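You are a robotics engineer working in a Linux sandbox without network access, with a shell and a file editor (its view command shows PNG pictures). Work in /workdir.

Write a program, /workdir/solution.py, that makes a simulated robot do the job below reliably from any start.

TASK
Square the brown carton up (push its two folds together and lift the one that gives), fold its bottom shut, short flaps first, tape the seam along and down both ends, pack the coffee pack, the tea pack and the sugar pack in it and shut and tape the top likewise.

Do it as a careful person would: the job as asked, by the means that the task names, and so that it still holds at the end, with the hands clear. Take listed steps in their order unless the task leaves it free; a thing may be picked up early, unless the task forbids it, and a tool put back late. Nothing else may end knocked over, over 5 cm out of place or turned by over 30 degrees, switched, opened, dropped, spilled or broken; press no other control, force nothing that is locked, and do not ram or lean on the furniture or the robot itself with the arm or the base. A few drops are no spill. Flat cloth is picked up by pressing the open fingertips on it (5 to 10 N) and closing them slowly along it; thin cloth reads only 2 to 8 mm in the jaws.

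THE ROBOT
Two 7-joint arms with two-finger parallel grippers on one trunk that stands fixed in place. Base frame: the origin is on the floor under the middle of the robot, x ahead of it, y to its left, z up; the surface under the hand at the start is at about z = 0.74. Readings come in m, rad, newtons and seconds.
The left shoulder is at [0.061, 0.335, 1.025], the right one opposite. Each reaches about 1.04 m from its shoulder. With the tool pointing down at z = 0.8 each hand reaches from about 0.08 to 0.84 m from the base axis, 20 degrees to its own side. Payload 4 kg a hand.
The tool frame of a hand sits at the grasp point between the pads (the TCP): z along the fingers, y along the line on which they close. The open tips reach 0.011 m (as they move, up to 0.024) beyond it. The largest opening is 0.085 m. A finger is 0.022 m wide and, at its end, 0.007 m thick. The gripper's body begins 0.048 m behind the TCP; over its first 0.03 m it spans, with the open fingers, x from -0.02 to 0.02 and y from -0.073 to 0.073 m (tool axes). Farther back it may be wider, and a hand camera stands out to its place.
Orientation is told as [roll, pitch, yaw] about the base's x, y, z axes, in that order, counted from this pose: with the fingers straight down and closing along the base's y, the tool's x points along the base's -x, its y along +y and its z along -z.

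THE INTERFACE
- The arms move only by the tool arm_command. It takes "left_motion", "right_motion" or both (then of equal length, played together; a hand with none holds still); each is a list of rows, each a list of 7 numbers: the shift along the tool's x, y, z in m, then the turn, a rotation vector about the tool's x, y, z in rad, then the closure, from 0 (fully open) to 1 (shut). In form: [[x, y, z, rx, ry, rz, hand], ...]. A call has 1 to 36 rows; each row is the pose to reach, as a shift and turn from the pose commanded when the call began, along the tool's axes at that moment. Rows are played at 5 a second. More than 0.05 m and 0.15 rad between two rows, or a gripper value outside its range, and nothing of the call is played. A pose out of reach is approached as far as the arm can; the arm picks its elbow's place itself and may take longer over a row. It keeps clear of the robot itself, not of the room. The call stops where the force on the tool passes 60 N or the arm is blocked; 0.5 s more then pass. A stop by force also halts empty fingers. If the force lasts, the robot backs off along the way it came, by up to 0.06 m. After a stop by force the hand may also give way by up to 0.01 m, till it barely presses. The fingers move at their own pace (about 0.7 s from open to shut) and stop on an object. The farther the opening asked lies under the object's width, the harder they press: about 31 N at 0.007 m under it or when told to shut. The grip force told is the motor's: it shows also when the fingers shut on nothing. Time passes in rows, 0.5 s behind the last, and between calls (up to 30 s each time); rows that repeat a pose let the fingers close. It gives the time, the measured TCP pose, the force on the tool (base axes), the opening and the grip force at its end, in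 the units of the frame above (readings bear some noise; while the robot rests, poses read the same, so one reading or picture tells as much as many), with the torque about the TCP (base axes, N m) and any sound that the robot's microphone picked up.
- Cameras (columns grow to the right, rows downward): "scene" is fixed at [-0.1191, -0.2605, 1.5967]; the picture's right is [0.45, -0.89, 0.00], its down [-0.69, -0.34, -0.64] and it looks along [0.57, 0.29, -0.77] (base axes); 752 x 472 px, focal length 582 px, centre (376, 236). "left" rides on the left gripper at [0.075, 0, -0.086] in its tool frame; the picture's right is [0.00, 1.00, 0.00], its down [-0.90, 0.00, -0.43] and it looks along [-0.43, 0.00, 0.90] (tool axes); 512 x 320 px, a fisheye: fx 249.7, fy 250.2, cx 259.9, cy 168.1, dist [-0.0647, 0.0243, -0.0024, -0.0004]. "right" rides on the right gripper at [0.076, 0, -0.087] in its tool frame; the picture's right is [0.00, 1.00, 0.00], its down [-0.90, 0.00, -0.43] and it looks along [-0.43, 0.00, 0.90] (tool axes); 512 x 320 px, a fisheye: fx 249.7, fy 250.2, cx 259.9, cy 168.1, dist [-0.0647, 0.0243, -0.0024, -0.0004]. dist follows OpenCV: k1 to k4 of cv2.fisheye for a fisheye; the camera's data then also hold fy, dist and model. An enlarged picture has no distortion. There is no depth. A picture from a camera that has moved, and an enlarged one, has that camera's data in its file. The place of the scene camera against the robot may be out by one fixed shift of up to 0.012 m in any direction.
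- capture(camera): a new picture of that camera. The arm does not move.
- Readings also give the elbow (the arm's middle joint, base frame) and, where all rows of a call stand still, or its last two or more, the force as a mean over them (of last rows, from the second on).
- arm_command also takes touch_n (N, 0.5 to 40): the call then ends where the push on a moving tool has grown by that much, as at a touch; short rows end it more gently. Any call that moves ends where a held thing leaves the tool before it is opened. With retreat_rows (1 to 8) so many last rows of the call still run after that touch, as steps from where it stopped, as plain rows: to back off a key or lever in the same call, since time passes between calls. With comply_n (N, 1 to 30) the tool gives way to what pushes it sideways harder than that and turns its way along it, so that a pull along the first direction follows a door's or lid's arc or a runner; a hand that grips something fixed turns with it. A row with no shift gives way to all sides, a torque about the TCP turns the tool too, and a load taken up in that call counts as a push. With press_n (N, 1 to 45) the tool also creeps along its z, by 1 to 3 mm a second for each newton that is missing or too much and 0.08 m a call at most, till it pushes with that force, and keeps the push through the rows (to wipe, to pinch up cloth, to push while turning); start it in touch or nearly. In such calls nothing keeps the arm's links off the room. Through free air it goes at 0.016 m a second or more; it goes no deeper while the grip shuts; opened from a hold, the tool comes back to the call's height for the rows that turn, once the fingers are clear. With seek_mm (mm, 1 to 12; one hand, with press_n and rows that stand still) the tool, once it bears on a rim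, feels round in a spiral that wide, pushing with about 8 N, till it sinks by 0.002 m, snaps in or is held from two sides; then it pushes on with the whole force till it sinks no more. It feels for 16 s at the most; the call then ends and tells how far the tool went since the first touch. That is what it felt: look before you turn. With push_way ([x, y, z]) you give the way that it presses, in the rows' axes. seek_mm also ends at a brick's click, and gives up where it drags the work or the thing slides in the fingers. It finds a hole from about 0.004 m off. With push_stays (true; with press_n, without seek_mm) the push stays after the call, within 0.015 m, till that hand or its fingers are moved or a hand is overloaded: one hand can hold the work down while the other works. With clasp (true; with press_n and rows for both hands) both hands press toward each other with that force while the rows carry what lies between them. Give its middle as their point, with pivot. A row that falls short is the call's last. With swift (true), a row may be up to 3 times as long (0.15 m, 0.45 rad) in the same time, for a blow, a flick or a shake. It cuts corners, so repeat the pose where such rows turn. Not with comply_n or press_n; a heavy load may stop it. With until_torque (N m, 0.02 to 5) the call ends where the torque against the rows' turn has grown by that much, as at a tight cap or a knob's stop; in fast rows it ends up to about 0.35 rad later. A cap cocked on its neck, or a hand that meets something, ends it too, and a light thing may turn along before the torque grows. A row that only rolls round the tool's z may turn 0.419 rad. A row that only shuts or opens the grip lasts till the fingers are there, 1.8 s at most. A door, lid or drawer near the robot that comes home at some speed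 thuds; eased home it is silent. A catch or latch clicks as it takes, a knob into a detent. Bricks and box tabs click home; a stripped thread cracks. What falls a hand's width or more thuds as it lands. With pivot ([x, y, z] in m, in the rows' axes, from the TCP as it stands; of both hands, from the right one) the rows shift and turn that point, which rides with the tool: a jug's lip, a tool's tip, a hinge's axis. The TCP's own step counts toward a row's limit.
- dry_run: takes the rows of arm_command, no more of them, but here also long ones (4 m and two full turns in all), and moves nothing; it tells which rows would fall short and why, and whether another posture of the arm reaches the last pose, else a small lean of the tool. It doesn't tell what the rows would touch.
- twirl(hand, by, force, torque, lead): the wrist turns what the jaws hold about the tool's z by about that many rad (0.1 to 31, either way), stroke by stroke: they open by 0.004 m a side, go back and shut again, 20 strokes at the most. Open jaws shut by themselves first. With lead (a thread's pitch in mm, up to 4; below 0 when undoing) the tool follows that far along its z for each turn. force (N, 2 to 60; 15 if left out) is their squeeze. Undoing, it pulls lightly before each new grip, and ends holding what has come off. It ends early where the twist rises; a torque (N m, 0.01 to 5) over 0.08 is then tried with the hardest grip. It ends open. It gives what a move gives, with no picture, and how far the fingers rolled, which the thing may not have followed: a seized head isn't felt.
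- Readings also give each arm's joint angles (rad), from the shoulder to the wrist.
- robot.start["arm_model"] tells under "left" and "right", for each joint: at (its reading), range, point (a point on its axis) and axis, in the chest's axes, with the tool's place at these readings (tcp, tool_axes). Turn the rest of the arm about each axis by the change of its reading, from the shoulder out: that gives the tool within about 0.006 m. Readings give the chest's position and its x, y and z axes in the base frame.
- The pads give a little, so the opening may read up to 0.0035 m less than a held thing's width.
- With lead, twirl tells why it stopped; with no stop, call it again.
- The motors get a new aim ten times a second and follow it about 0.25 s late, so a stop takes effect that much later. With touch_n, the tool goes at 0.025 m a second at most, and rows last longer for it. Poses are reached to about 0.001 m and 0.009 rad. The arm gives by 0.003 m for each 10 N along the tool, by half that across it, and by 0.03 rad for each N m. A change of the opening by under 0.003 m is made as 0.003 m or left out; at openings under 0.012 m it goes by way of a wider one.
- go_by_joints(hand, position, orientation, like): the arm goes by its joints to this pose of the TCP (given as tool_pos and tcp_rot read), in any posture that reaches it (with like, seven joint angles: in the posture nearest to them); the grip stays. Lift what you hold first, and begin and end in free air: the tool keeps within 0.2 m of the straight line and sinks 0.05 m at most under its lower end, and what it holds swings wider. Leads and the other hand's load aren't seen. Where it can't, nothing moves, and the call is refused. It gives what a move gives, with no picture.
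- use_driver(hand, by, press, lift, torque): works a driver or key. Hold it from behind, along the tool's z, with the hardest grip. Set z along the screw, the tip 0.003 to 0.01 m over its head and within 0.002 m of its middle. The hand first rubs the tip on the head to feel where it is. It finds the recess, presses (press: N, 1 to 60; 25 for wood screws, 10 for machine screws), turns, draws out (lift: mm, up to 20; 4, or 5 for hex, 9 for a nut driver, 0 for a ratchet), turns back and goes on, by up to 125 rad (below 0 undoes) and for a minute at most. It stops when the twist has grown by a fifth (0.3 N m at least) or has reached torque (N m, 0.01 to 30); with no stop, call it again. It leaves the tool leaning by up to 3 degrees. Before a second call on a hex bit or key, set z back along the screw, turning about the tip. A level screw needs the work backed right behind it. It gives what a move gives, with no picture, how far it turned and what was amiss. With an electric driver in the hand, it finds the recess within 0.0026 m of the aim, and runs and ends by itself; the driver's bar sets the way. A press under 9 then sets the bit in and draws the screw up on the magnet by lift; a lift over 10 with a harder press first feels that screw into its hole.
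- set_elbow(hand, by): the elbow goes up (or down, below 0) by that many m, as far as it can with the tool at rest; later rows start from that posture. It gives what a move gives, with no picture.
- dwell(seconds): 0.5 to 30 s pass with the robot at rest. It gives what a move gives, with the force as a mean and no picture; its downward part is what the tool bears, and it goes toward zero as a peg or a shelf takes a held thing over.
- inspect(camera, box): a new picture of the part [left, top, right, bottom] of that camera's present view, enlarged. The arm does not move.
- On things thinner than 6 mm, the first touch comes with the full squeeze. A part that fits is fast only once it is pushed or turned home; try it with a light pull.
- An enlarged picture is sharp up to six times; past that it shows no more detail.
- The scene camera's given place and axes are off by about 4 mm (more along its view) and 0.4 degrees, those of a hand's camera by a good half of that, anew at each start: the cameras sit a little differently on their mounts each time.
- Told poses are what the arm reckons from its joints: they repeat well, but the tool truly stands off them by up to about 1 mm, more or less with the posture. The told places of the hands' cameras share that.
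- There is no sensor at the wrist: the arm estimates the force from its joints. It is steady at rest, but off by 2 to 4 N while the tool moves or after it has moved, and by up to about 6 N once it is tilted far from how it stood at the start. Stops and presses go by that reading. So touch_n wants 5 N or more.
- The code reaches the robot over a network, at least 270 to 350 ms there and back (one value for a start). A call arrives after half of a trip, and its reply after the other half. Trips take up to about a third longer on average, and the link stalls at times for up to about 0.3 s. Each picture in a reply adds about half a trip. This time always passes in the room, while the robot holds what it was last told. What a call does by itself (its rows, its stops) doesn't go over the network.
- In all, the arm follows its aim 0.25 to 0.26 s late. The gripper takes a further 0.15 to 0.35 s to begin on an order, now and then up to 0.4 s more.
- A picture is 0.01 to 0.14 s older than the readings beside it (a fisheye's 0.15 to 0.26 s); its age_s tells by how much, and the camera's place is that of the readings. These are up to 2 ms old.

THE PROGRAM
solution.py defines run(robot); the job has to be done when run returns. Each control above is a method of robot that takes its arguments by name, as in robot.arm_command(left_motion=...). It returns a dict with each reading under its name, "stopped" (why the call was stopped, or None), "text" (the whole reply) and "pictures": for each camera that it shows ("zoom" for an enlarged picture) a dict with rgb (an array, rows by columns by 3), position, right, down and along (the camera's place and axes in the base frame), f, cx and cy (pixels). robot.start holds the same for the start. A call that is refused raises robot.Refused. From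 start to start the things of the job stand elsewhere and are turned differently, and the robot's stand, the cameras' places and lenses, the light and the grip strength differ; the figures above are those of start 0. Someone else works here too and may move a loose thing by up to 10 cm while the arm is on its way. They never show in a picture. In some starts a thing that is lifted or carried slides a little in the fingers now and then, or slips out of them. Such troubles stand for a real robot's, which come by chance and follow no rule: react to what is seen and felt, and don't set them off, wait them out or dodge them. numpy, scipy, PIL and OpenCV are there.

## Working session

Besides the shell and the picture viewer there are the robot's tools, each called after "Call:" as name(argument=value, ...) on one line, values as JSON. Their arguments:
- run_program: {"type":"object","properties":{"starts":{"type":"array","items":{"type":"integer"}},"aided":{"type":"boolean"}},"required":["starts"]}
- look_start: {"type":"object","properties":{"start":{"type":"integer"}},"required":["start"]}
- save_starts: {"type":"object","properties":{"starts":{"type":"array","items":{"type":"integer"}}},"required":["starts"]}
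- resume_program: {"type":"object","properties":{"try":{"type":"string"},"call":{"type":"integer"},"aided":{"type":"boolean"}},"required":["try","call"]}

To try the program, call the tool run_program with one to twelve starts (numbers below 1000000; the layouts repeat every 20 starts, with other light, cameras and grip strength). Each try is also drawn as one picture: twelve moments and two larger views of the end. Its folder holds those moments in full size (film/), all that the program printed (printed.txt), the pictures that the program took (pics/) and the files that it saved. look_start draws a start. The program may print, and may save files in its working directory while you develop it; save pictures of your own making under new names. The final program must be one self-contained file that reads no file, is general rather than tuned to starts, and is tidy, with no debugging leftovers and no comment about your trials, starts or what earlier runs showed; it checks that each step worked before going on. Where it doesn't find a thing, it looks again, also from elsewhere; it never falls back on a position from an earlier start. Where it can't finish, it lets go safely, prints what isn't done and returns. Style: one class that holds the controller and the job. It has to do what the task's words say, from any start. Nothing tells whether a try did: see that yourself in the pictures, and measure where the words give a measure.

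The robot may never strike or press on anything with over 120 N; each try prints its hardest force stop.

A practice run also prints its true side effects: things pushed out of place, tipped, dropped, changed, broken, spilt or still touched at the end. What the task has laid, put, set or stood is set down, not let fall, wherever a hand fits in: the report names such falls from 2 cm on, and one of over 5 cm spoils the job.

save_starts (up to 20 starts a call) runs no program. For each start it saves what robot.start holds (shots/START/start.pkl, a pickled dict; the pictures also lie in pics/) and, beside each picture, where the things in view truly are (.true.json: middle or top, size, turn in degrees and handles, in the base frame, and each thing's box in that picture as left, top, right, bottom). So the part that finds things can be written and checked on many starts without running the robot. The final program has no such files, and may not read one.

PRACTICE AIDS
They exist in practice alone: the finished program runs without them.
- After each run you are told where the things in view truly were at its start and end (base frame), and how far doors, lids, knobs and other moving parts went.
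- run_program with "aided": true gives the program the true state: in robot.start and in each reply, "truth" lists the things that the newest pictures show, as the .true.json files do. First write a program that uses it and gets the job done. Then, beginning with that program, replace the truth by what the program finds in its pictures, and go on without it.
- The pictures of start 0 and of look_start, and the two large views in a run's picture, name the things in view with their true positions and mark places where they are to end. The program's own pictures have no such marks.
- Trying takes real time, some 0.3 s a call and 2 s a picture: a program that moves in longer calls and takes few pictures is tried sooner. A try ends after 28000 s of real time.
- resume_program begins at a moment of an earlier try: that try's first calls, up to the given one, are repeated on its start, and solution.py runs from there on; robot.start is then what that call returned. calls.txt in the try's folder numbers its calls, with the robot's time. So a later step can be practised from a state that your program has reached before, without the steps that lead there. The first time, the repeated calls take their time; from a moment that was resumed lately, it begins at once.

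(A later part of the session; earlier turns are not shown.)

```bash
cd /workdir; sed -n 1,420p src/main.py
```

```text
"""Square up a flat carton, shut and tape its bottom, pack it, and shut and tape its top.

All seeing is done with the two hand cameras, by fitting the outlines of things to their colours.
A pose of a hand is (position, axes) or (position, axes, opening); a place on the table is (x, y, yaw).
"""
import re

import cv2
import numpy as np
from scipy.spatial.transform import Rotation

X, Y, Z = np.eye(3)
rad = np.radians
HANDS = ("left", "right")
SIDE = {"left": 1.0, "right": -1.0}
DOWN = np.diag([-1.0, 1.0, -1.0])
TABLE = 0.74
CLEAR = TABLE + 0.35                    # above this height the hands travel freely

LONG, SHORT = 0.1018, 0.0718            # from the carton's middle to the middle of its end and side walls
BOARD, FLAP = 0.0035, 0.07
BOTTOM_RIM, TOP_RIM = 0.173, 0.1045     # height of the upper creases: standing on the top flaps, and on the bottom
PACKS = {"coffee": ("red", (0.090, 0.052, 0.040)),
         "tea": ("green", (0.085, 0.050, 0.038)),
         "sugar": ("yellow", (0.088, 0.054, 0.032))}

HUB_RADIUS, HANDLE_WIDTH = 0.036, 0.022
GRIP_FROM_HUB = np.array([-0.070, -0.0265, 0.030])    # in the axes of the gun as it lies, from the table up
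HUB = np.array([0.070, -0.0265, -0.028])              # these two in the axes of the hand that holds it
ROLLER = np.array([0.177, 0.0325, 0.001])

COLOURS = {"red": (2, 15, 0.16), "brown": (31, 8, 0.24),        # hue, its spread, least saturation
           "yellow": (46, 9.5, 0.24), "green": (125, 55, 0.11)}
CELL = 0.005
GRID = np.dstack([*np.meshgrid(0.1 + CELL * np.arange(180), -0.9 + CELL * np.arange(300), indexing="ij"),
                  np.full((180, 300), TABLE)])


class Failed(Exception):
    """A step could not be done."""


class Slipped(Failed):
    """What a hand held is no longer in it."""


def vec(*a):
    return np.array(a, float)


def unit(v):
    return v / np.linalg.norm(v)


def turn(axis, angle):
    x, y, z = unit(np.asarray(axis, float))
    k = np.array([[0, -z, y], [z, 0, -x], [-y, x, 0]])
    return np.eye(3) + np.sin(angle) * k + (1 - np.cos(angle)) * k @ k


def rotvec(matrix):
    return Rotation.from_matrix(matrix).as_rotvec()


def heading(yaw):
    return vec(np.cos(yaw), np.sin(yaw), 0)


def wrap(angle, period=np.pi):
    return (angle + period / 2) % period - period / 2


def on_table(place, offset=(0, 0, 0)):
    """A point given in the axes of a place on the table."""
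    return vec(place[0], place[1], TABLE) + np.asarray(offset) @ turn(Z, place[2]).T


def axes(z, x):
    """Tool axes with the fingers along z and the camera on the side x."""
    z = unit(z)
    x = unit(x - z * (x @ z))
    return np.column_stack([x, np.cross(z, x), z])


def leaning(out, degrees, camera):
    """Axes of a hand that points down and leans toward `out`."""
    return axes(-Z * np.cos(rad(degrees)) - out * np.sin(rad(degrees)), camera)


def tip_at(point, R, opening, edge=0.0):
    """The pose with the fingertips at a point: their middle, their edge on the camera's side (1) or the other (-1)."""
    length = np.interp(opening, [0, 0.02, 0.035, 0.05, 0.07, 0.085], [0.024, 0.0235, 0.0225, 0.0205, 0.016, 0.011])
    return point - 0.011 * edge * R[:, 0] - length * R[:, 2], R, opening


def moved(pose, by):
    return (pose[0] + by, *pose[1:])


def closure(opening):
    return float(np.clip(1 - opening / 0.085, 0, 1))


def cuboid(low, high, step=0.012):
    """Points along the edges of a block, each with the normals of the two faces that meet there."""
    low, high, rows = vec(*low), vec(*high), []
    for k in range(3):
        i, j = (k + 1) % 3, (k + 2) % 3
        count = round((high[k] - low[k]) / step)
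        for n in range(count):
            for a, b in ((-1, -1), (-1, 1), (1, -1), (1, 1)):
                share = np.zeros(3)
                share[[k, i, j]] = (n + 0.5) / count, a > 0, b > 0
                rows.append([low + share * (high - low), a * np.eye(3)[i], b * np.eye(3)[j]])
    return np.array(rows)


def block(length, width, height, step=0.012):
    return cuboid((-length / 2, -width / 2, 0), (length / 2, width / 2, height), step)


def gun_outline():
    """The red parts of the lying tape gun, about its hub."""
    rim = [[HUB_RADIUS * d + 0.058 * Z, d, d] for d in map(heading, np.arange(24) * np.pi / 12)]
    handle = cuboid((-0.191, -0.0375, 0.013), (-0.059, -0.0155, 0.045))
    return np.vstack([rim, handle[handle[:, 0, 0] < -0.066]])


def walls_outline(rim):
    """The foot and the corners of the standing carton, its seam along x."""
    edges = block(2 * LONG + BOARD, 2 * SHORT + BOARD, rim)
    return edges[edges[:, 0, 2] < rim - 0.001]


def sample(view, image, points):
    """What an image of a fisheye view holds at a two-dimensional array of points in the room."""
    d = points - view["position"]
    x, y, z = d @ view["right"], d @ view["down"], d @ view["along"]
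    r = np.hypot(x, y) + 1e-9
    angle = np.arctan2(r, z)
    scale = angle * np.polyval([*view["dist"][::-1], 1], angle * angle) / r
    u, v = view["cx"] + view["f"] * x * scale, view["cy"] + view["fy"] * y * scale
    return cv2.remap(image, u.astype(np.float32), v.astype(np.float32), cv2.INTER_LINEAR)


def tint(view, colour, fill=0.0):
    """From 0 to 1, how surely each pixel has a colour; `fill` closes labels of about that half width."""
    hue, spread, least = COLOURS[colour]
    h, s, v = np.moveaxis(cv2.cvtColor(view["colour"], cv2.COLOR_RGB2HSV), 2, 0)
    image = (np.clip((spread - abs(wrap(h - hue, 360))) / 3 + 0.5, 0, 1) * np.clip(1.5 * s / least - 1, 0, 1)
             * np.clip(v / 0.04 - 1, 0, 1)).astype(np.float32)
    size = 2 * int(fill * view["f"] / (view["position"][2] - TABLE)) + 1
    return cv2.morphologyEx(image, cv2.MORPH_CLOSE, cv2.getStructuringElement(cv2.MORPH_ELLIPSE, (size, size)))


def agreement(view, image, outline, places, reach):
    """For each place, the share of the silhouette that has the colour just inside it and not just outside."""
    c, s = np.cos(places[:, 2:]), np.sin(places[:, 2:])
    points, a, b = (np.stack([c * v[:, 0] - s * v[:, 1], s * v[:, 0] + c * v[:, 1], 0 * c + v[:, 2]], -1)
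                    for v in outline.swapaxes(0, 1))
    points += np.c_[places[:, :2], np.full(len(places), TABLE)][:, None]
    sight = view["position"] - points
    shows = (((a * sight).sum(-1) > 0) != ((b * sight).sum(-1) > 0)) | (outline[:, 1] == outline[:, 2]).all(1)
    out = 0.7 * reach * (a + b)
    contrast = sample(view, image, points - out) - sample(view, image, points + out)
    return (shows * contrast).sum(1) / np.maximum(shows.sum(1), 1)


def fit(views, images, outline, guess, span, swing):
    """The place within span and swing of a guess where an outline suits the images best, and how well."""
    size = np.hypot(*outline[:, 0, :2].T).max()
    place, step = vec(*guess), span / 3
    shifts, turns = 3, int(np.ceil(swing * size / step))
    while step > 0.0003:
        grid = np.mgrid[-shifts:shifts + 1, -shifts:shifts + 1, -turns:turns + 1].reshape(3, -1).T
        places = place + grid * vec(step, step, step / size)
        scores = sum(agreement(v, i, outline, places, max(1.2 * step, 0.002)) for v, i in zip(views, images))
        place = places[scores >= scores.max() - 0.004].mean(0) if step < span / 4 else places[scores.argmax()]
        step, shifts, turns = step / 2, 2, 2
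    return place, max(agreement(v, i, outline, place[None], 0.004)[0] for v, i in zip(views, images))


def patch(place, low, high):
    """The cells of the table's map under a rectangle given in the axes of a place."""
    local = (GRID - on_table(place)) @ turn(Z, place[2])
    return ((local[..., :2] >= low) & (local[..., :2] <= high)).all(-1)


def distance_to(cells):
    """For each cell of the map the distance to these cells, below zero within them."""
    outside, inside = (cv2.distanceTransform(m.astype(np.uint8), cv2.DIST_L2, 5) for m in (~cells, cells))
    return CELL * (np.minimum(outside, 1000) - inside)


def lookup(chart, points):
    cell = np.round((np.asarray(points)[..., :2] - GRID[0, 0, :2]) / CELL).astype(int)
    return chart[np.clip(cell[..., 0], 0, chart.shape[0] - 1), np.clip(cell[..., 1], 0, chart.shape[1] - 1)]


class CartonPacker:
    def __init__(self, robot):
        self.robot = robot
        self.now = dict(robot.start)
        self.model = robot.start["arm_model"]
        self.chest = vec(*robot.start["chest position"])
        self.p, self.R = {}, {}
        self.g = {hand: closure(self.opening(hand)) for hand in HANDS}
        self.held = dict.fromkeys(HANDS, 0.0)           # the width of what each hand holds
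        self.clasping = False
        self.heard = []
        self.cast = dict.fromkeys(HANDS, np.ones(3))    # the colour cast of each camera
        self.places = {}                                # where each thing was last seen or put
        self.bench = self.room = self.tall = None       # maps: the table top, its free part, what stands up on it
        self.spot = self.gun_home = self.slide_path = None
        for hand in HANDS:
            self.resync(hand)

    # ---- the arms

    def call(self, control, **args):
        reply = getattr(self.robot, control)(**args)
        self.now.update(reply)
        return reply

    def measured(self, hand):
        return vec(*self.now[hand + "_tool_pos"]), Rotation.from_euler("xyz", self.now[hand + "_tcp_rot"]).as_matrix() @ DOWN

    def resync(self, hand):
        self.p[hand], self.R[hand] = self.measured(hand)

    def opening(self, hand):
        return self.now[hand + "_gripper_width"]

    def force(self, hand):
        return vec(*self.now[hand + "_force"])

    def from_shoulder(self, hand, point):
        """The level way from a shoulder to a point."""
        return (point - self.chest - self.model[hand]["point"][1]) * vec(1, 1, 0)

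    def lean_to_reach(self, hand, point):
        """The turn that leans an upright hand toward its shoulder as far as a distant point needs."""
        way = self.from_shoulder(hand, point)
        return turn(np.cross(way, Z), rad(np.interp(np.linalg.norm(way), [0.64, 0.8], [0, 20])))

    def forward(self, hand, q):
        """The tool's pose at these joint angles, and a point on each joint's axis with its direction."""
        m = self.model[hand]
        R, t, points, spins = np.eye(3), self.chest, [], []
        for axis, point, at, angle in zip(m["axis"], np.array(m["point"]), m["at"], q):
            points.append(R @ point + t)
            spins.append(R @ axis)
            step = turn(axis, angle - at)
            R, t = R @ step, t + R @ (point - step @ point)
        return R @ m["tcp"] + t, R @ np.array(m["tool_axes"]).T, np.array(points), np.array(spins)

    def inverse(self, hand, pose, q, rounds):
        """Joint angles near q for a pose, elbow up and out, and how far they miss it."""
        low, high = np.array(self.model[hand]["range"]).T
        for k in range(rounds):
            at, facing, points, spins = self.forward(hand, q)
            miss = np.r_[pose[0] - at, 0.3 * rotvec(pose[1] @ facing.T)]
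            jacobian = np.vstack([np.cross(spins, at - points).T, 0.3 * spins.T])
            solver = jacobian.T @ np.linalg.inv(jacobian @ jacobian.T + 1e-4 * np.eye(6))
            step = solver @ miss
            if k < rounds - 5:
                wish = -3 * ((2 * q - low - high) / (high - low)) ** 11
                wish[:3] += np.cross(spins[:3], points[3] - points[:3]) @ vec(0, 0.5 * SIDE[hand], 4)
                step += 0.15 * (np.eye(7) - solver @ jacobian) @ wish
            q = np.clip(q + step * min(1, 0.4 / (abs(step).max() + 1e-9)), low, high)
        return q, np.linalg.norm(miss)

    def posture(self, hand, poses):
        """The joint angles from which a list of poses is followed most comfortably, and their cost."""
        m = self.model[hand]
        low, high = np.array(m["range"]).T
        wrist = self.from_shoulder(hand, poses[0][0] - 0.309 * poses[0][1][:, 2])
        swing = np.arctan2(wrist[1], wrist[0]) * np.sign(m["axis"][0][2])
        found = []
        for forearm in (0, 1.4, -1.4):
            for roll in (-1.6, 1.6):
                first = q = self.inverse(hand, poses[0], vec(swing, 0.5, 0, 1.4, forearm, 1.2, roll), 40)[0]
                costs = []
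                for pose in poses:
                    q, miss = self.inverse(hand, pose, q, 12)
                    tight = np.maximum(0, 0.6 - np.minimum(q - low, high - q))
                    costs.append(100 * miss + 3 * tight @ tight + 0.1 * (abs(q[2]) + abs(q[4]))
                                 + (q[1] < -0.3) + 0.5 * (q[5] < 0))
                found.append((first, max(costs)))
        return min(found, key=lambda f: f[1])

    def overhead(self, hand, pose):
        """A pose above the given one, clear of everything and within easy reach."""
        way = self.from_shoulder(hand, pose[0] - 0.309 * pose[1][:, 2])
        p = pose[0] - unit(way) * max(0, np.linalg.norm(way) - 0.55)
        return vec(p[0], p[1], max(p[2], CLEAR)), pose[1]

    def rise(self, *hands):
        low = [hand for hand in hands if self.p[hand][2] < CLEAR - 0.01]
        if low:
            self.follow({hand: [self.overhead(hand, (self.p[hand], self.R[hand]))] for hand in low})

    def approach(self, routes):
        """Bring hands from above to the first pose of their routes, in postures that suit the rest."""
        self.rise(*routes)
        for hand, route in routes.items():
            p, R = self.overhead(hand, route[0])
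            q = self.posture(hand, [(p, R), *route])[0]
            try:
                reply = self.call("go_by_joints", hand=hand, position=p.tolist(), like=q.tolist(),
                                  orientation=Rotation.from_matrix(R @ DOWN).as_euler("xyz").tolist())
            except self.robot.Refused:
                start, at = vec(*self.now[hand + "_joint angles"]), self.p[hand]
                self.move(hand, *((at + s * (p - at), self.forward(hand, start + s * (q - start))[1])
                                  for s in np.arange(1, 8) / 8), (p, R))
                continue
            if reply["stopped"]:
                self.resync(hand)
                raise Failed(f"the {hand} arm was stopped: {reply['stopped']}")
            self.p[hand], self.R[hand] = p, R
        self.follow({hand: route[:1] for hand, route in routes.items()})

    def follow(self, poses, speed=0.2, spin=0.6, **options):
        """Lead hands together through lists of poses, at so many m and rad a second; tell if a touch ended it."""
        rows = {hand: [] for hand in poses}
        last = {hand: (self.p[hand], self.R[hand], self.g[hand]) for hand in poses}
        for group in zip(*poses.values()):
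            legs = {}
            for hand, pose in zip(poses, group):
                p, R, g = last[hand]
                last[hand] = (pose[0], pose[1], closure(pose[2]) if len(pose) > 2 else g)
                legs[hand] = (p, R, pose[0] - p, rotvec(pose[1] @ R.T))
            seconds = max(max(np.linalg.norm(shift) / speed, np.linalg.norm(w) / spin) for _, _, shift, w in legs.values())
            count = max(1, int(np.ceil(5 * seconds - 1e-6)))
            for hand, (p, R, shift, w) in legs.items():
                rows[hand] += [(p + shift * s, Rotation.from_rotvec(w * s).as_matrix() @ R, last[hand][2])
                               for s in np.arange(1, count + 1) / count]
        return self.play(rows, speed, spin, options)

    def play(self, rows, speed, spin, options):
        for first in range(0, max(map(len, rows.values())), 36):
            motions = {hand + "_motion": [np.r_[(p - self.p[hand]) @ self.R[hand], rotvec(self.R[hand].T @ R), g].tolist()
                                          for p, R, g in r[first:first + 36]] for hand, r in rows.items()}
            reply = self.call("arm_command", **motions, **options)
            stop = reply["stopped"] or ""
            self.heard += re.findall(r"rip|snap", " ".join(re.findall(r"heard: .*", reply["text"])))
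            for hand, r in rows.items():
                self.p[hand], self.R[hand], self.g[hand] = r[first:first + 36][-1]
                if stop or "press_n" in options or hand + " hand out of reach" in reply["text"]:
                    self.resync(hand)
            for hand in HANDS:
                if self.opening(hand) < self.held[hand] - 0.006:
                    self.held[hand] = 0.0
                    raise Slipped(f"the {hand} hand lost what it held")
            if "left the tool" in stop:
                row = first + int(re.search(r"row (\d+)", stop).group(1))
                rest = {hand: [(p, R, 0.085 * (1 - g)) for p, R, g in r[row - 1:]] for hand, r in rows.items()}
                return self.follow(rest, speed, spin, **options)
            if stop and "touch_n" not in options:
                raise Failed(stop)
            if stop:
                return True
        return False

    def move(self, hand, *poses, **options):
        return self.follow({hand: poses}, **options)

    def both(self, poses, **options):
        return self.follow({hand: poses(hand) for hand in HANDS}, **options)

    def shift(self, hand, by, **options):
        return self.move(hand, (self.p[hand] + by, self.R[hand]), **options)

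    def spread(self, apart, up, **options):
        self.both(lambda h: [(self.p[h] + apart * SIDE[h] * Y + up * Z, self.R[h])], **options)

    def jaws(self, hand, opening):
        self.move(hand, (self.p[hand], self.R[hand], opening))

    def grip(self, hand, width):
        """Close on a thing of that width; tell if it is there."""
        self.jaws(hand, width - 0.012)
        if abs(self.opening(hand) - width + 0.001) < 0.004:
            self.held[hand] = width
        return bool(self.held[hand])

    def release(self, hand, opening):
        self.held[hand] = 0.0
        self.jaws(hand, opening)

    def stand_aside(self, hand):
        self.approach({hand: [(vec(0.38, 0.33 * SIDE[hand], CLEAR + 0.02), axes(-Z, SIDE[hand] * Y), 0.085)]})

    # ---- seeing

    def look(self, hand):
        return self.balanced(dict(self.call("capture", camera=hand)["pictures"][hand], hand=hand))

    def balanced(self, view):
        rgb = cv2.GaussianBlur(view["rgb"].astype(np.float32), (0, 0), 0.6) + 2
        return dict(view, colour=(rgb / (255 * self.cast[view["hand"]])).astype(np.float32))

    def look_from(self, x, left, right, lean=0):
        """A view from each hand, both turned toward the middle."""
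        self.approach({hand: [(vec(x, y, CLEAR + 0.05 - 0.004 * lean), leaning(SIDE[hand] * Y, lean, SIDE[hand] * Y), 0.085)]
                       for hand, y in zip(HANDS, (left, right))})
        return [self.look(hand) for hand in HANDS]

    def look_at(self, place):
        return self.look_from(min(place[0], 0.53), max(place[1] + 0.2, -0.02), min(place[1] - 0.2, 0.02), 10)

    def sweep(self, x):
        return self.look_from(x, 0.32, -0.24) + self.look_from(x, 0.06, -0.52)

    def footprint(self, name, margin=0.0):
        """The cells of the map that a thing covers."""
        place = self.places[name]
        if name == "gun":
            parts = [((-0.191, -0.04), (0, -0.014)), ((0, -0.075), (0.122, 0))]
            cells = np.linalg.norm(GRID - on_table(place), axis=2) < 0.055
```

```bash
cd /workdir; sed -n 420,760p src/main.py
```

```text
            cells = np.linalg.norm(GRID - on_table(place), axis=2) < 0.055
        else:
            half = vec(*PACKS[name][1][:2]) / 2 if name in PACKS else vec(0.121, 0.171)
            parts, cells = [(-half, half)], False
        for low, high in parts:
            cells = cells | patch(place, low, high)
        return distance_to(cells) <= margin

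    def find(self, name, views):
        """Note where the flat carton, the gun or a pack shows in these views; tell if it does."""
        if name in PACKS:
            colour, size = PACKS[name]
            outline, height, width, swing, fill, least = block(*size), size[2], 0.05, np.pi / 2, 0.025, 0.45
        elif name == "gun":
            colour, outline, height, width, swing, fill, least = "red", gun_outline(), 0.058, 0.07, np.pi, 0, 0.6
        else:
            colour, outline, height, width, swing, fill, least = "brown", block(0.241, 0.339, 0.006, 0.02), 0, 0.24, np.pi / 2, 0, 0.45
        images = [tint(view, colour, fill) for view in views]
        seen = np.max([sample(v, i, GRID + height * Z) for v, i in zip(views, images)], 0) * self.bench
        peak = cv2.GaussianBlur(seen, (0, 0), 0.4 * width / CELL) - cv2.GaussianBlur(seen, (0, 0), 1.2 * width / CELL)
        tops = np.argwhere((peak == cv2.dilate(peak, np.ones((9, 9), np.uint8))) & (peak > 0.08))
        fits = [fit(views, images, outline, (*GRID[i, j, :2], 0), 0.018 + 0.12 * width, swing)
                for i, j in sorted(tops, key=lambda top: -peak[top[0], top[1]])[:4]]
        place, score = max(fits, key=lambda f: f[1], default=(None, 0))
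        if score > least:
            self.places[name] = vec(place[0], place[1], wrap(place[2], 2 * swing))
        return score > least

    def search(self, name):
        """Look for a thing all over the table, from several heights of the hands' track."""
        if not any(self.find(name, self.sweep(x)) for x in (0.45, 0.54, 0.36)):
            raise Failed(f"the {name} is nowhere to be seen")

    def find_carton(self, outline, yaw):
        """The place of the opened carton, expected at the work spot with this yaw, and the views of it."""
        guess = vec(*self.spot[:2], yaw)
        for aside in (0, -0.07, 0.07):
            views = self.look_at(guess + aside * X)
            images = [tint(view, "brown") for view in views]
            for span, swing in ((0.024, 0.12), (0.13, 0.7)):
                place, score = fit(views, images, outline, guess, span, swing)
                if score > 0.6:
                    return place, views
        raise Failed("the carton does not stand as it should")

    def survey(self):
        """Map the table top and find the things on it."""
        views = self.sweep(0.45)
        for hand in HANDS:
            pixels = np.vstack([sample(v, v["rgb"], GRID[40:130, 60:240]).reshape(-1, 3) for v in views if v["hand"] == hand])
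            low, high = pixels.min(1), pixels.max(1)
            grey = pixels[(high < 248) & (low > 70) & (low > 0.8 * high)].astype(float)
            if len(grey):
                self.cast[hand] = np.median(grey / grey.mean(1, keepdims=True), 0)
        views = [self.balanced(view) for view in views]
        red, green, blue = np.moveaxis([sample(view, view["colour"], GRID) for view in views], 3, 0)
        light = (red + green + blue) / 3
        step = np.log((light[:, 2:72] + 0.02) / (light[:, :70] + 0.02)) * (light[:, :70] > 0.02)
        edge = GRID[np.median(step[:, :, 60:220], axis=2).sum(0).argmax() + 1, 0, 0]
        stone = (red - blue < 0.028 * (red + blue + 0.02)) & (light > 0.17) & (green < 1.1 * red + 0.03)
        stone = np.any([cv2.morphologyEx(s.astype(np.uint8), cv2.MORPH_OPEN, np.ones((5, 5), np.uint8)) for s in stone], 0)
        stone &= GRID[..., 0] > edge
        columns = GRID[0, stone[GRID[:, 0, 0] < edge + 0.45].sum(0) > 30, 1]
        if len(columns) < 20:
            raise Failed("the table top is not to be seen")
        self.bench = (GRID[..., 0] > edge) & (GRID[..., 1] >= columns.min()) & (GRID[..., 1] <= columns.max())
        for name in ("flat carton", "gun", *PACKS):
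            if not self.find(name, views):
                self.search(name)
            stone |= self.footprint(name, 0.005 if name == "flat carton" else 0.025)
        self.room = cv2.morphologyEx(stone.astype(np.uint8), cv2.MORPH_CLOSE, np.ones((7, 7), np.uint8)).astype(bool) & self.bench
        self.tall = ~self.room & (GRID[..., 0] > edge + 0.25) & (GRID[..., 1] < columns.max() - 0.03)

    # ---- making room

    def choose_spot(self):
        """Choose where the carton will stand: within reach of both arms, clear of the edge, the gun and what stands behind."""
        beside_gun = GRID[self.footprint("gun")][:, 1].max() + 0.3
        x = max(0.45, GRID[self.bench][:, 0].min() + 0.125)
        for _ in range(2):
            y = max(beside_gun, 0.383 - np.sqrt(0.655 ** 2 - (x - 0.06) ** 2))
            behind = GRID[self.tall & (abs(GRID[..., 1] - y + 0.05) < 0.15)][:, 0].min(initial=1.0)
            x = max(min(x, behind - 0.22), 0.39)
        self.spot = vec(x, y, TABLE)

    def flat_goal(self):
        return vec(self.spot[0], self.spot[1] - 0.07, 0)

    def plan_slide(self):
        """Places through which the flat carton gets to the work spot without touching the gun or what stands behind."""
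        start, goal = self.places["flat carton"], self.flat_goal()
        gap = distance_to(self.tall | self.footprint("gun"))
        rim, edge = block(0.242, 0.342, 0, 0.02)[:, 0], GRID[self.bench][:, 0].min()
        paths = []
        for dx, dy, share in np.mgrid[-3:4, -3:4, 0:3].reshape(3, -1).T:
            via = vec(*(start + goal)[:2] / 2 + 0.025 * vec(dx, dy), start[2] * share / 2)
            paths.append(np.vstack([np.linspace(start, via, 7), np.linspace(via, goal, 7)[1:]]))

        def cost(path):
            near = np.maximum(0, 0.02 - lookup(gap, [on_table(place, rim) for place in path]))
            steps = np.diff(path, axis=0) * vec(1, 1, 0.15)
            return (300 * (near.max(1) ** 2).sum() + np.linalg.norm(steps, axis=1).sum()
                    + np.maximum(0, edge + 0.11 - path[:, 0]).sum())
        self.slide_path = min(paths, key=cost)

    def trouble(self, name):
        """For each cell of the map, how badly a pack would stand there: above zero where it must not."""
        ahead, beside = GRID[..., 0] - self.spot[0], GRID[..., 1] - self.spot[1]
        needed = ((abs(ahead) < 0.12) & (beside < 0.14)) | (beside < 0.04)
        for place in self.slide_path:
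            needed |= patch(place, (-0.121, -0.171), (0.121, 0.171))
        reach = np.linalg.norm(self.from_shoulder("left", GRID), axis=2)
        lacks = [0.06 - distance_to(needed), reach - 0.68, 0.2 - reach]
        lacks += [0.105 - np.linalg.norm(GRID - on_table(self.places[other]), axis=2) for other in PACKS if other != name]
        return np.max(lacks, 0)

    def finger_room(self, name):
        """How far the other packs are from where the fingers come down beside this one."""
        gap = distance_to(np.any([self.footprint(other) for other in PACKS if other != name], 0))
        return lookup(gap, on_table(self.places[name], [(0, -0.04, 0), (0, 0.04, 0)])).min()

    def park(self, name):
        """Set a pack down where it is in nobody's way and easy to take again."""
        def target():
            inside = cv2.erode(distance_to(~self.room), np.ones((9, 1), np.uint8))
            cost = (30 * np.maximum(0, self.trouble(name) + 0.01) + 10 * np.maximum(0, 0.035 - inside)
                    + 10 * np.maximum(0, 0.09 - distance_to(self.tall))
                    + 0.1 * np.linalg.norm(GRID - on_table(self.places[name]), axis=2))
            return vec(*GRID.reshape(-1, 3)[cost.argmin(), :2], 0)
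        route = self.take(name, lambda: (target(), 0, 0.07, (0, np.pi)))
        self.put(name, route)

    def make_room(self):
        """Choose the work spot and move the packs that are in the way."""
        self.choose_spot()
        self.plan_slide()
        self.stand_aside("right")
        for _ in range(6):
            astray = [name for name in PACKS if lookup(self.trouble(name), self.places[name]) > 0]
            if not astray:
                return
            self.persist(self.park, max(astray, key=self.finger_room))

    # ---- the packs

    def persist(self, step, name):
        """Do a step with a pack, and again if it slips out of the hand."""
        for _ in range(4):
            try:
                return step(name)
            except Slipped:
                print(f"The {name} slipped out of the hand; looking for it.")
                self.jaws("left", 0.085)
                self.search(name)
        raise Failed(f"the {name} keeps slipping")

    def pack_route(self, name, target, floor, air, turns):
        """Poses of the left hand: over a pack, gripping it, on the way at height `air`, and setting it down."""
        place = self.places[name]
        a, b = on_table(place, 0.035 * Z), on_table(target, (floor + 0.035) * Z)
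        lean = self.lean_to_reach("left", a)
        tall = distance_to(self.tall | ("carton" in self.places and patch(self.places["carton"], (-LONG, -SHORT), (LONG, SHORT))))
        routes = []
        for facing in (place[2], place[2] + np.pi):
            first = lean @ axes(-Z, heading(facing))
            pitch = turn(Y, np.arcsin(first[2, 0]))
            cramped = 50 * max(0, 0.04 - lookup(tall, a + 0.08 * heading(facing)))
            for end in turns:
                for swing in (target[2] + end - facing) % (2 * np.pi) - vec(0, 2 * np.pi):
                    way = [(vec(*(a + s * (b - a))[:2], a[2] + air), axes(-Z, heading(facing + s * swing)) @ pitch)
                           for s in (0.25, 0.5, 0.75, 1)]
                    route = [(a - 0.13 * first[:, 2], first), (a, first), (a + air * Z, first), *way, (b, way[-1][1])]
                    if abs(swing) < 1.5 * np.pi:
                        routes.append((self.posture("left", route)[1] + cramped + 0.05 * abs(swing), route))
        return min(routes, key=lambda r: r[0])[1]

    def take(self, name, errand):
        """Grip a pack where a close look shows it; give the rest of the route for the errand."""
        width = PACKS[name][1][1]
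        for _ in range(6):
            expected, route = self.places[name], self.pack_route(name, *errand())
            self.approach({"left": [route[0] + (width + 0.02,), *route[1:]]})
            if not self.find(name, [self.look("left")]):
                self.search(name)
                continue
            off, skew = self.places[name][:2] - expected[:2], wrap(self.places[name][2] - expected[2])
            if np.linalg.norm(off) > 0.015 or abs(skew) > 0.15:
                continue
            route[1:3] = [(p + vec(*off, 0), turn(Z, skew) @ R) for p, R in route[1:3]]
            self.move("left", moved(route[1], 0.04 * Z))
            if not self.move("left", route[1], touch_n=12) and self.grip("left", width):
                return route[2:]
            self.release("left", width + 0.02)
            self.shift("left", 0.06 * Z)
        raise Failed(f"the {name} could not be gripped")

    def put(self, name, route):
        """Carry the held pack along a route and let go once it stands at its end."""
        p, R = route[-1]
        self.move("left", *route[:-1], speed=0.15)
        self.move("left", moved(route[-1], 0.02 * Z), speed=0.08)
        touched = self.move("left", moved(route[-1], -0.015 * Z), touch_n=6)
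        if not touched or self.p["left"][2] > p[2] + 0.015:
            raise Failed(f"the {name} did not come to stand")
        self.release("left", PACKS[name][1][1] + 0.01)
        self.move("left", (vec(p[0], p[1], route[-2][0][2]), R), speed=0.1)
        self.places[name] = vec(p[0], p[1], wrap(np.arctan2(R[1, 0], R[0, 0])))

    def stow(self, name):
        """Lay a pack in the open carton: two end to end on its floor, the third across their joint."""
        along, floor, camera = {"coffee": (0.048, 0, np.pi), "tea": (-0.051, 0, 0), "sugar": (0, 0.04, 0)}[name]
        if np.linalg.norm(self.from_shoulder("left", on_table(self.places[name]))) > 0.69:
            self.park(name)
        carton = self.places["carton"]
        target = vec(*on_table(carton, along * X)[:2], carton[2])
        self.put(name, self.take(name, lambda: (target, 2 * BOARD + floor, 0.2, (camera,))))
        view, outline = self.look("left"), block(*PACKS[name][1])
        outline[:, 0, 2] += 2 * BOARD + floor
        if fit([view], [tint(view, PACKS[name][0], 0.025)], outline, target, 0.012, 0.1)[1] < 0.25:
            raise Failed(f"the {name} is not to be seen in the carton")

    def fill(self):
        self.places["carton"] = self.settle(TOP_RIM, np.pi / 2)
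        self.stand_aside("right")
        for name in PACKS:
            self.persist(self.stow, name)

    # ---- the carton

    def slide_flat(self):
        """Press the flat carton with both hands and slide it along the planned path."""
        def pressing(hand, height, path):
            points = [on_table(place, vec(0, 0.11 * SIDE[hand], height)) for place in path]
            farthest = max(points, key=lambda p: np.linalg.norm(self.from_shoulder(hand, p)))
            R = self.lean_to_reach(hand, farthest) @ axes(-Z, SIDE[hand] * Y)
            return [tip_at(point, R, 0.0) for point in points]
        path = self.slide_path
        self.approach({h: pressing(h, 0.08, path[:1]) + pressing(h, 0, path) for h in HANDS})
        self.both(lambda h: pressing(h, 0.025, path)[:1])
        height = {}
        for hand in HANDS:
            if not self.move(hand, pressing(hand, -0.003, path)[0], speed=0.01, touch_n=7):
                raise Failed("the hands found no carton to press on")
            height[hand] = self.p[hand][2] - pressing(hand, 0, path)[0][0][2] - 0.0025
        self.both(lambda h: pressing(h, height[h], path), speed=0.05)
        self.spread(0, 0.04)

    def line_up(self):
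        """Bring the flat carton to the work spot, its folds to the left and right."""
        for _ in range(5):
            if not self.find("flat carton", self.look_at(self.places["flat carton"])):
                self.search("flat carton")
            place = self.places["flat carton"]
            if (abs(place - self.flat_goal()) < (0.012, 0.012, 0.035)).all():
                return place
            self.plan_slide()
            self.slide_flat()
        raise Failed("the flat carton could not be slid to a free spot")

    def open_out(self, flat, higher):
        """Push the folds together, lift the right one and bend the carton past square; tell if it opened."""
        left_fold = vec(flat[0], flat[1] + 0.17, TABLE)
        hinge = left_fold - 0.2 * Y + BOARD * Z

        def pose(hand, angle, inward=0.0, up=0.0):
            if hand == "left":
                lean = np.interp(angle, [40, 105], [7, 32])
                height = 0.0006 + 0.022 * np.sin(rad(lean))
                off = BOARD * np.sin(rad(min(angle, 90))) + (height - BOARD) * np.tan(rad(max(angle - 90, 0)))
                point = left_fold + off * Y + height * Z
            else:
                lean = np.interp(angle, [50, 90], [20, 0])
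                lower = np.interp(angle, [6, 12, 30, 60, 80, 100], [0, 0.001, 0.002, 0.003, 0.004, 0.005])
                point = hinge + 0.14 * vec(0, -np.cos(rad(angle)), np.sin(rad(angle))) + (0.0005 - lower) * Z
            out = SIDE[hand] * Y
            return tip_at(point - inward * out + (up + level[hand]) * Z, leaning(out, lean, out), 0.05, -1)

        level = dict.fromkeys(HANDS, 0.0)
        self.approach({h: [pose(h, 2, -0.016, 0.08), pose(h, 2), pose(h, 90)] for h in HANDS})
        self.both(lambda h: [pose(h, 2, -0.016, 0.012)], speed=0.1)
        for hand, above_table in zip(HANDS, (0.0006, 0.0014)):
            if not self.move(hand, pose(hand, 2, -0.016, -0.008), speed=0.01, touch_n=6):
                raise Failed("the fingers found no table beside the carton")
            level[hand] = self.p[hand][2] + above_table - pose(hand, 2)[0][2]
            self.move(hand, pose(hand, 2, -0.016, 0.001))
        level["right"] += higher
        if max(level.values()) < 0.005:
            self.both(lambda h: [pose(h, *step) for step in ((2, -0.008), (2, 0.005), (6, 0.007), (6, 0.016))], speed=0.02)
            self.both(lambda h: [pose(h, *step) for step in ((12, 0.016), (20, 0.01), (30, 0.007), (40, 0.006))], speed=0.03)
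            self.call("dwell", seconds=0.5)
        if max(level.values()) >= 0.005 or self.force("left")[1] - self.force("right")[1] > 20:
            self.spread(0.025, 0, speed=0.03)
            return False
        self.both(lambda h: [pose(h, a, np.interp(a, [50, 100], [0.005, 0.002])) for a in (*range(50, 101, 10), 105)], speed=0.04)
        self.move("left", pose("left", 105, -0.012, 0.002), speed=0.015)
        self.move("left", pose("left", 105, -0.05, 0.04), pose("left", 105, -0.14, 0.08))
        self.move("right", *(pose("right", a, 0, 0.001) for a in (*range(110, 136, 5), 137)), speed=0.04)
        self.call("dwell", seconds=3)
        self.move("right", *(pose("right", a, 0, 0.002) for a in range(135, 89, -5)), speed=0.04)
        self.shift("right", vec(0, -0.03, 0.03), speed=0.05)
        return True

    def square_up(self):
        """Open the flat carton to a square tube and stand that on its top flaps."""
        if not any(self.open_out(self.line_up(), higher) for higher in (0, 0.001, -0.0007, 0.002)):
            raise Failed("the carton's folds did not give")
        self.slide_path = []
        tube = block(0.241, 2 * LONG + BOARD, 2 * SHORT + BOARD)
        self.roll_over(self.find_carton(tube, 0)[0], 0.0735, 0.1225, 30, 120)

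    def roll_over(self, place, start, end, roll_from, roll_to):
        """Clasp the end walls at height `start`, turn the carton about the line between the hands and set it on the spot."""
        squeeze, air = -0.0075, 0.17
        here, there = vec(place[0], place[1], wrap(place[2], np.pi / 2)), vec(*self.spot[:2], 0)

        def pose(hand, where, height, roll, tilt, gap):
            out = SIDE[hand] * Y
            level = turn(Y, rad(roll)) @ axes(-out, Z)
            upper = np.sign(level[2, 0])
            edge = on_table(where, (LONG + gap) * out + height * Z + 0.011 * upper * level[:, 0])
            return tip_at(edge, turn(Z, where[2]) @ level @ turn(Y, -upper * rad(tilt)), 0.045, upper)

        def turning(hand):
            return [pose(hand, there, air, roll, 0, squeeze) for roll in np.linspace(roll_from, roll_to, 13)]

        self.approach({h: [pose(h, here, start + 0.13, roll_from, 30, 0.06), pose(h, here, start, roll_from, 30, 0),
                           *turning(h), pose(h, there, end, roll_to, 30, 0)] for h in HANDS})
        self.both(lambda h: [pose(h, here, start, roll_from, 30, 0.025)])
        self.clasp(lambda h: [pose(h, here, start, roll_from, 30, squeeze)], Y, 8)
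        self.both(lambda h: [pose(h, here, start + 0.04, roll_from, 30, squeeze), pose(h, here, air, roll_from, 15, squeeze),
                             pose(h, there, air, roll_from, 0, squeeze)], speed=0.1, spin=0.4)
        self.both(turning, spin=0.5)
        self.both(lambda h: [pose(h, there, air, roll_to, 15, squeeze), pose(h, there, end + 0.02, roll_to, 30, squeeze)],
                  speed=0.1, spin=0.4)
        self.both(lambda h: [pose(h, there, end, roll_to, 30, squeeze), pose(h, there, end, roll_to, 30, 0.01)], speed=0.04)
        self.clasping = False
        self.both(lambda h: [pose(h, there, end, roll_to, 30, 0.04), pose(h, there, end + 0.15, roll_to, 30, 0.08)])

    def clasp(self, poses, line, least):
        self.both(poses, speed=0.04)
        self.clasping = True
```

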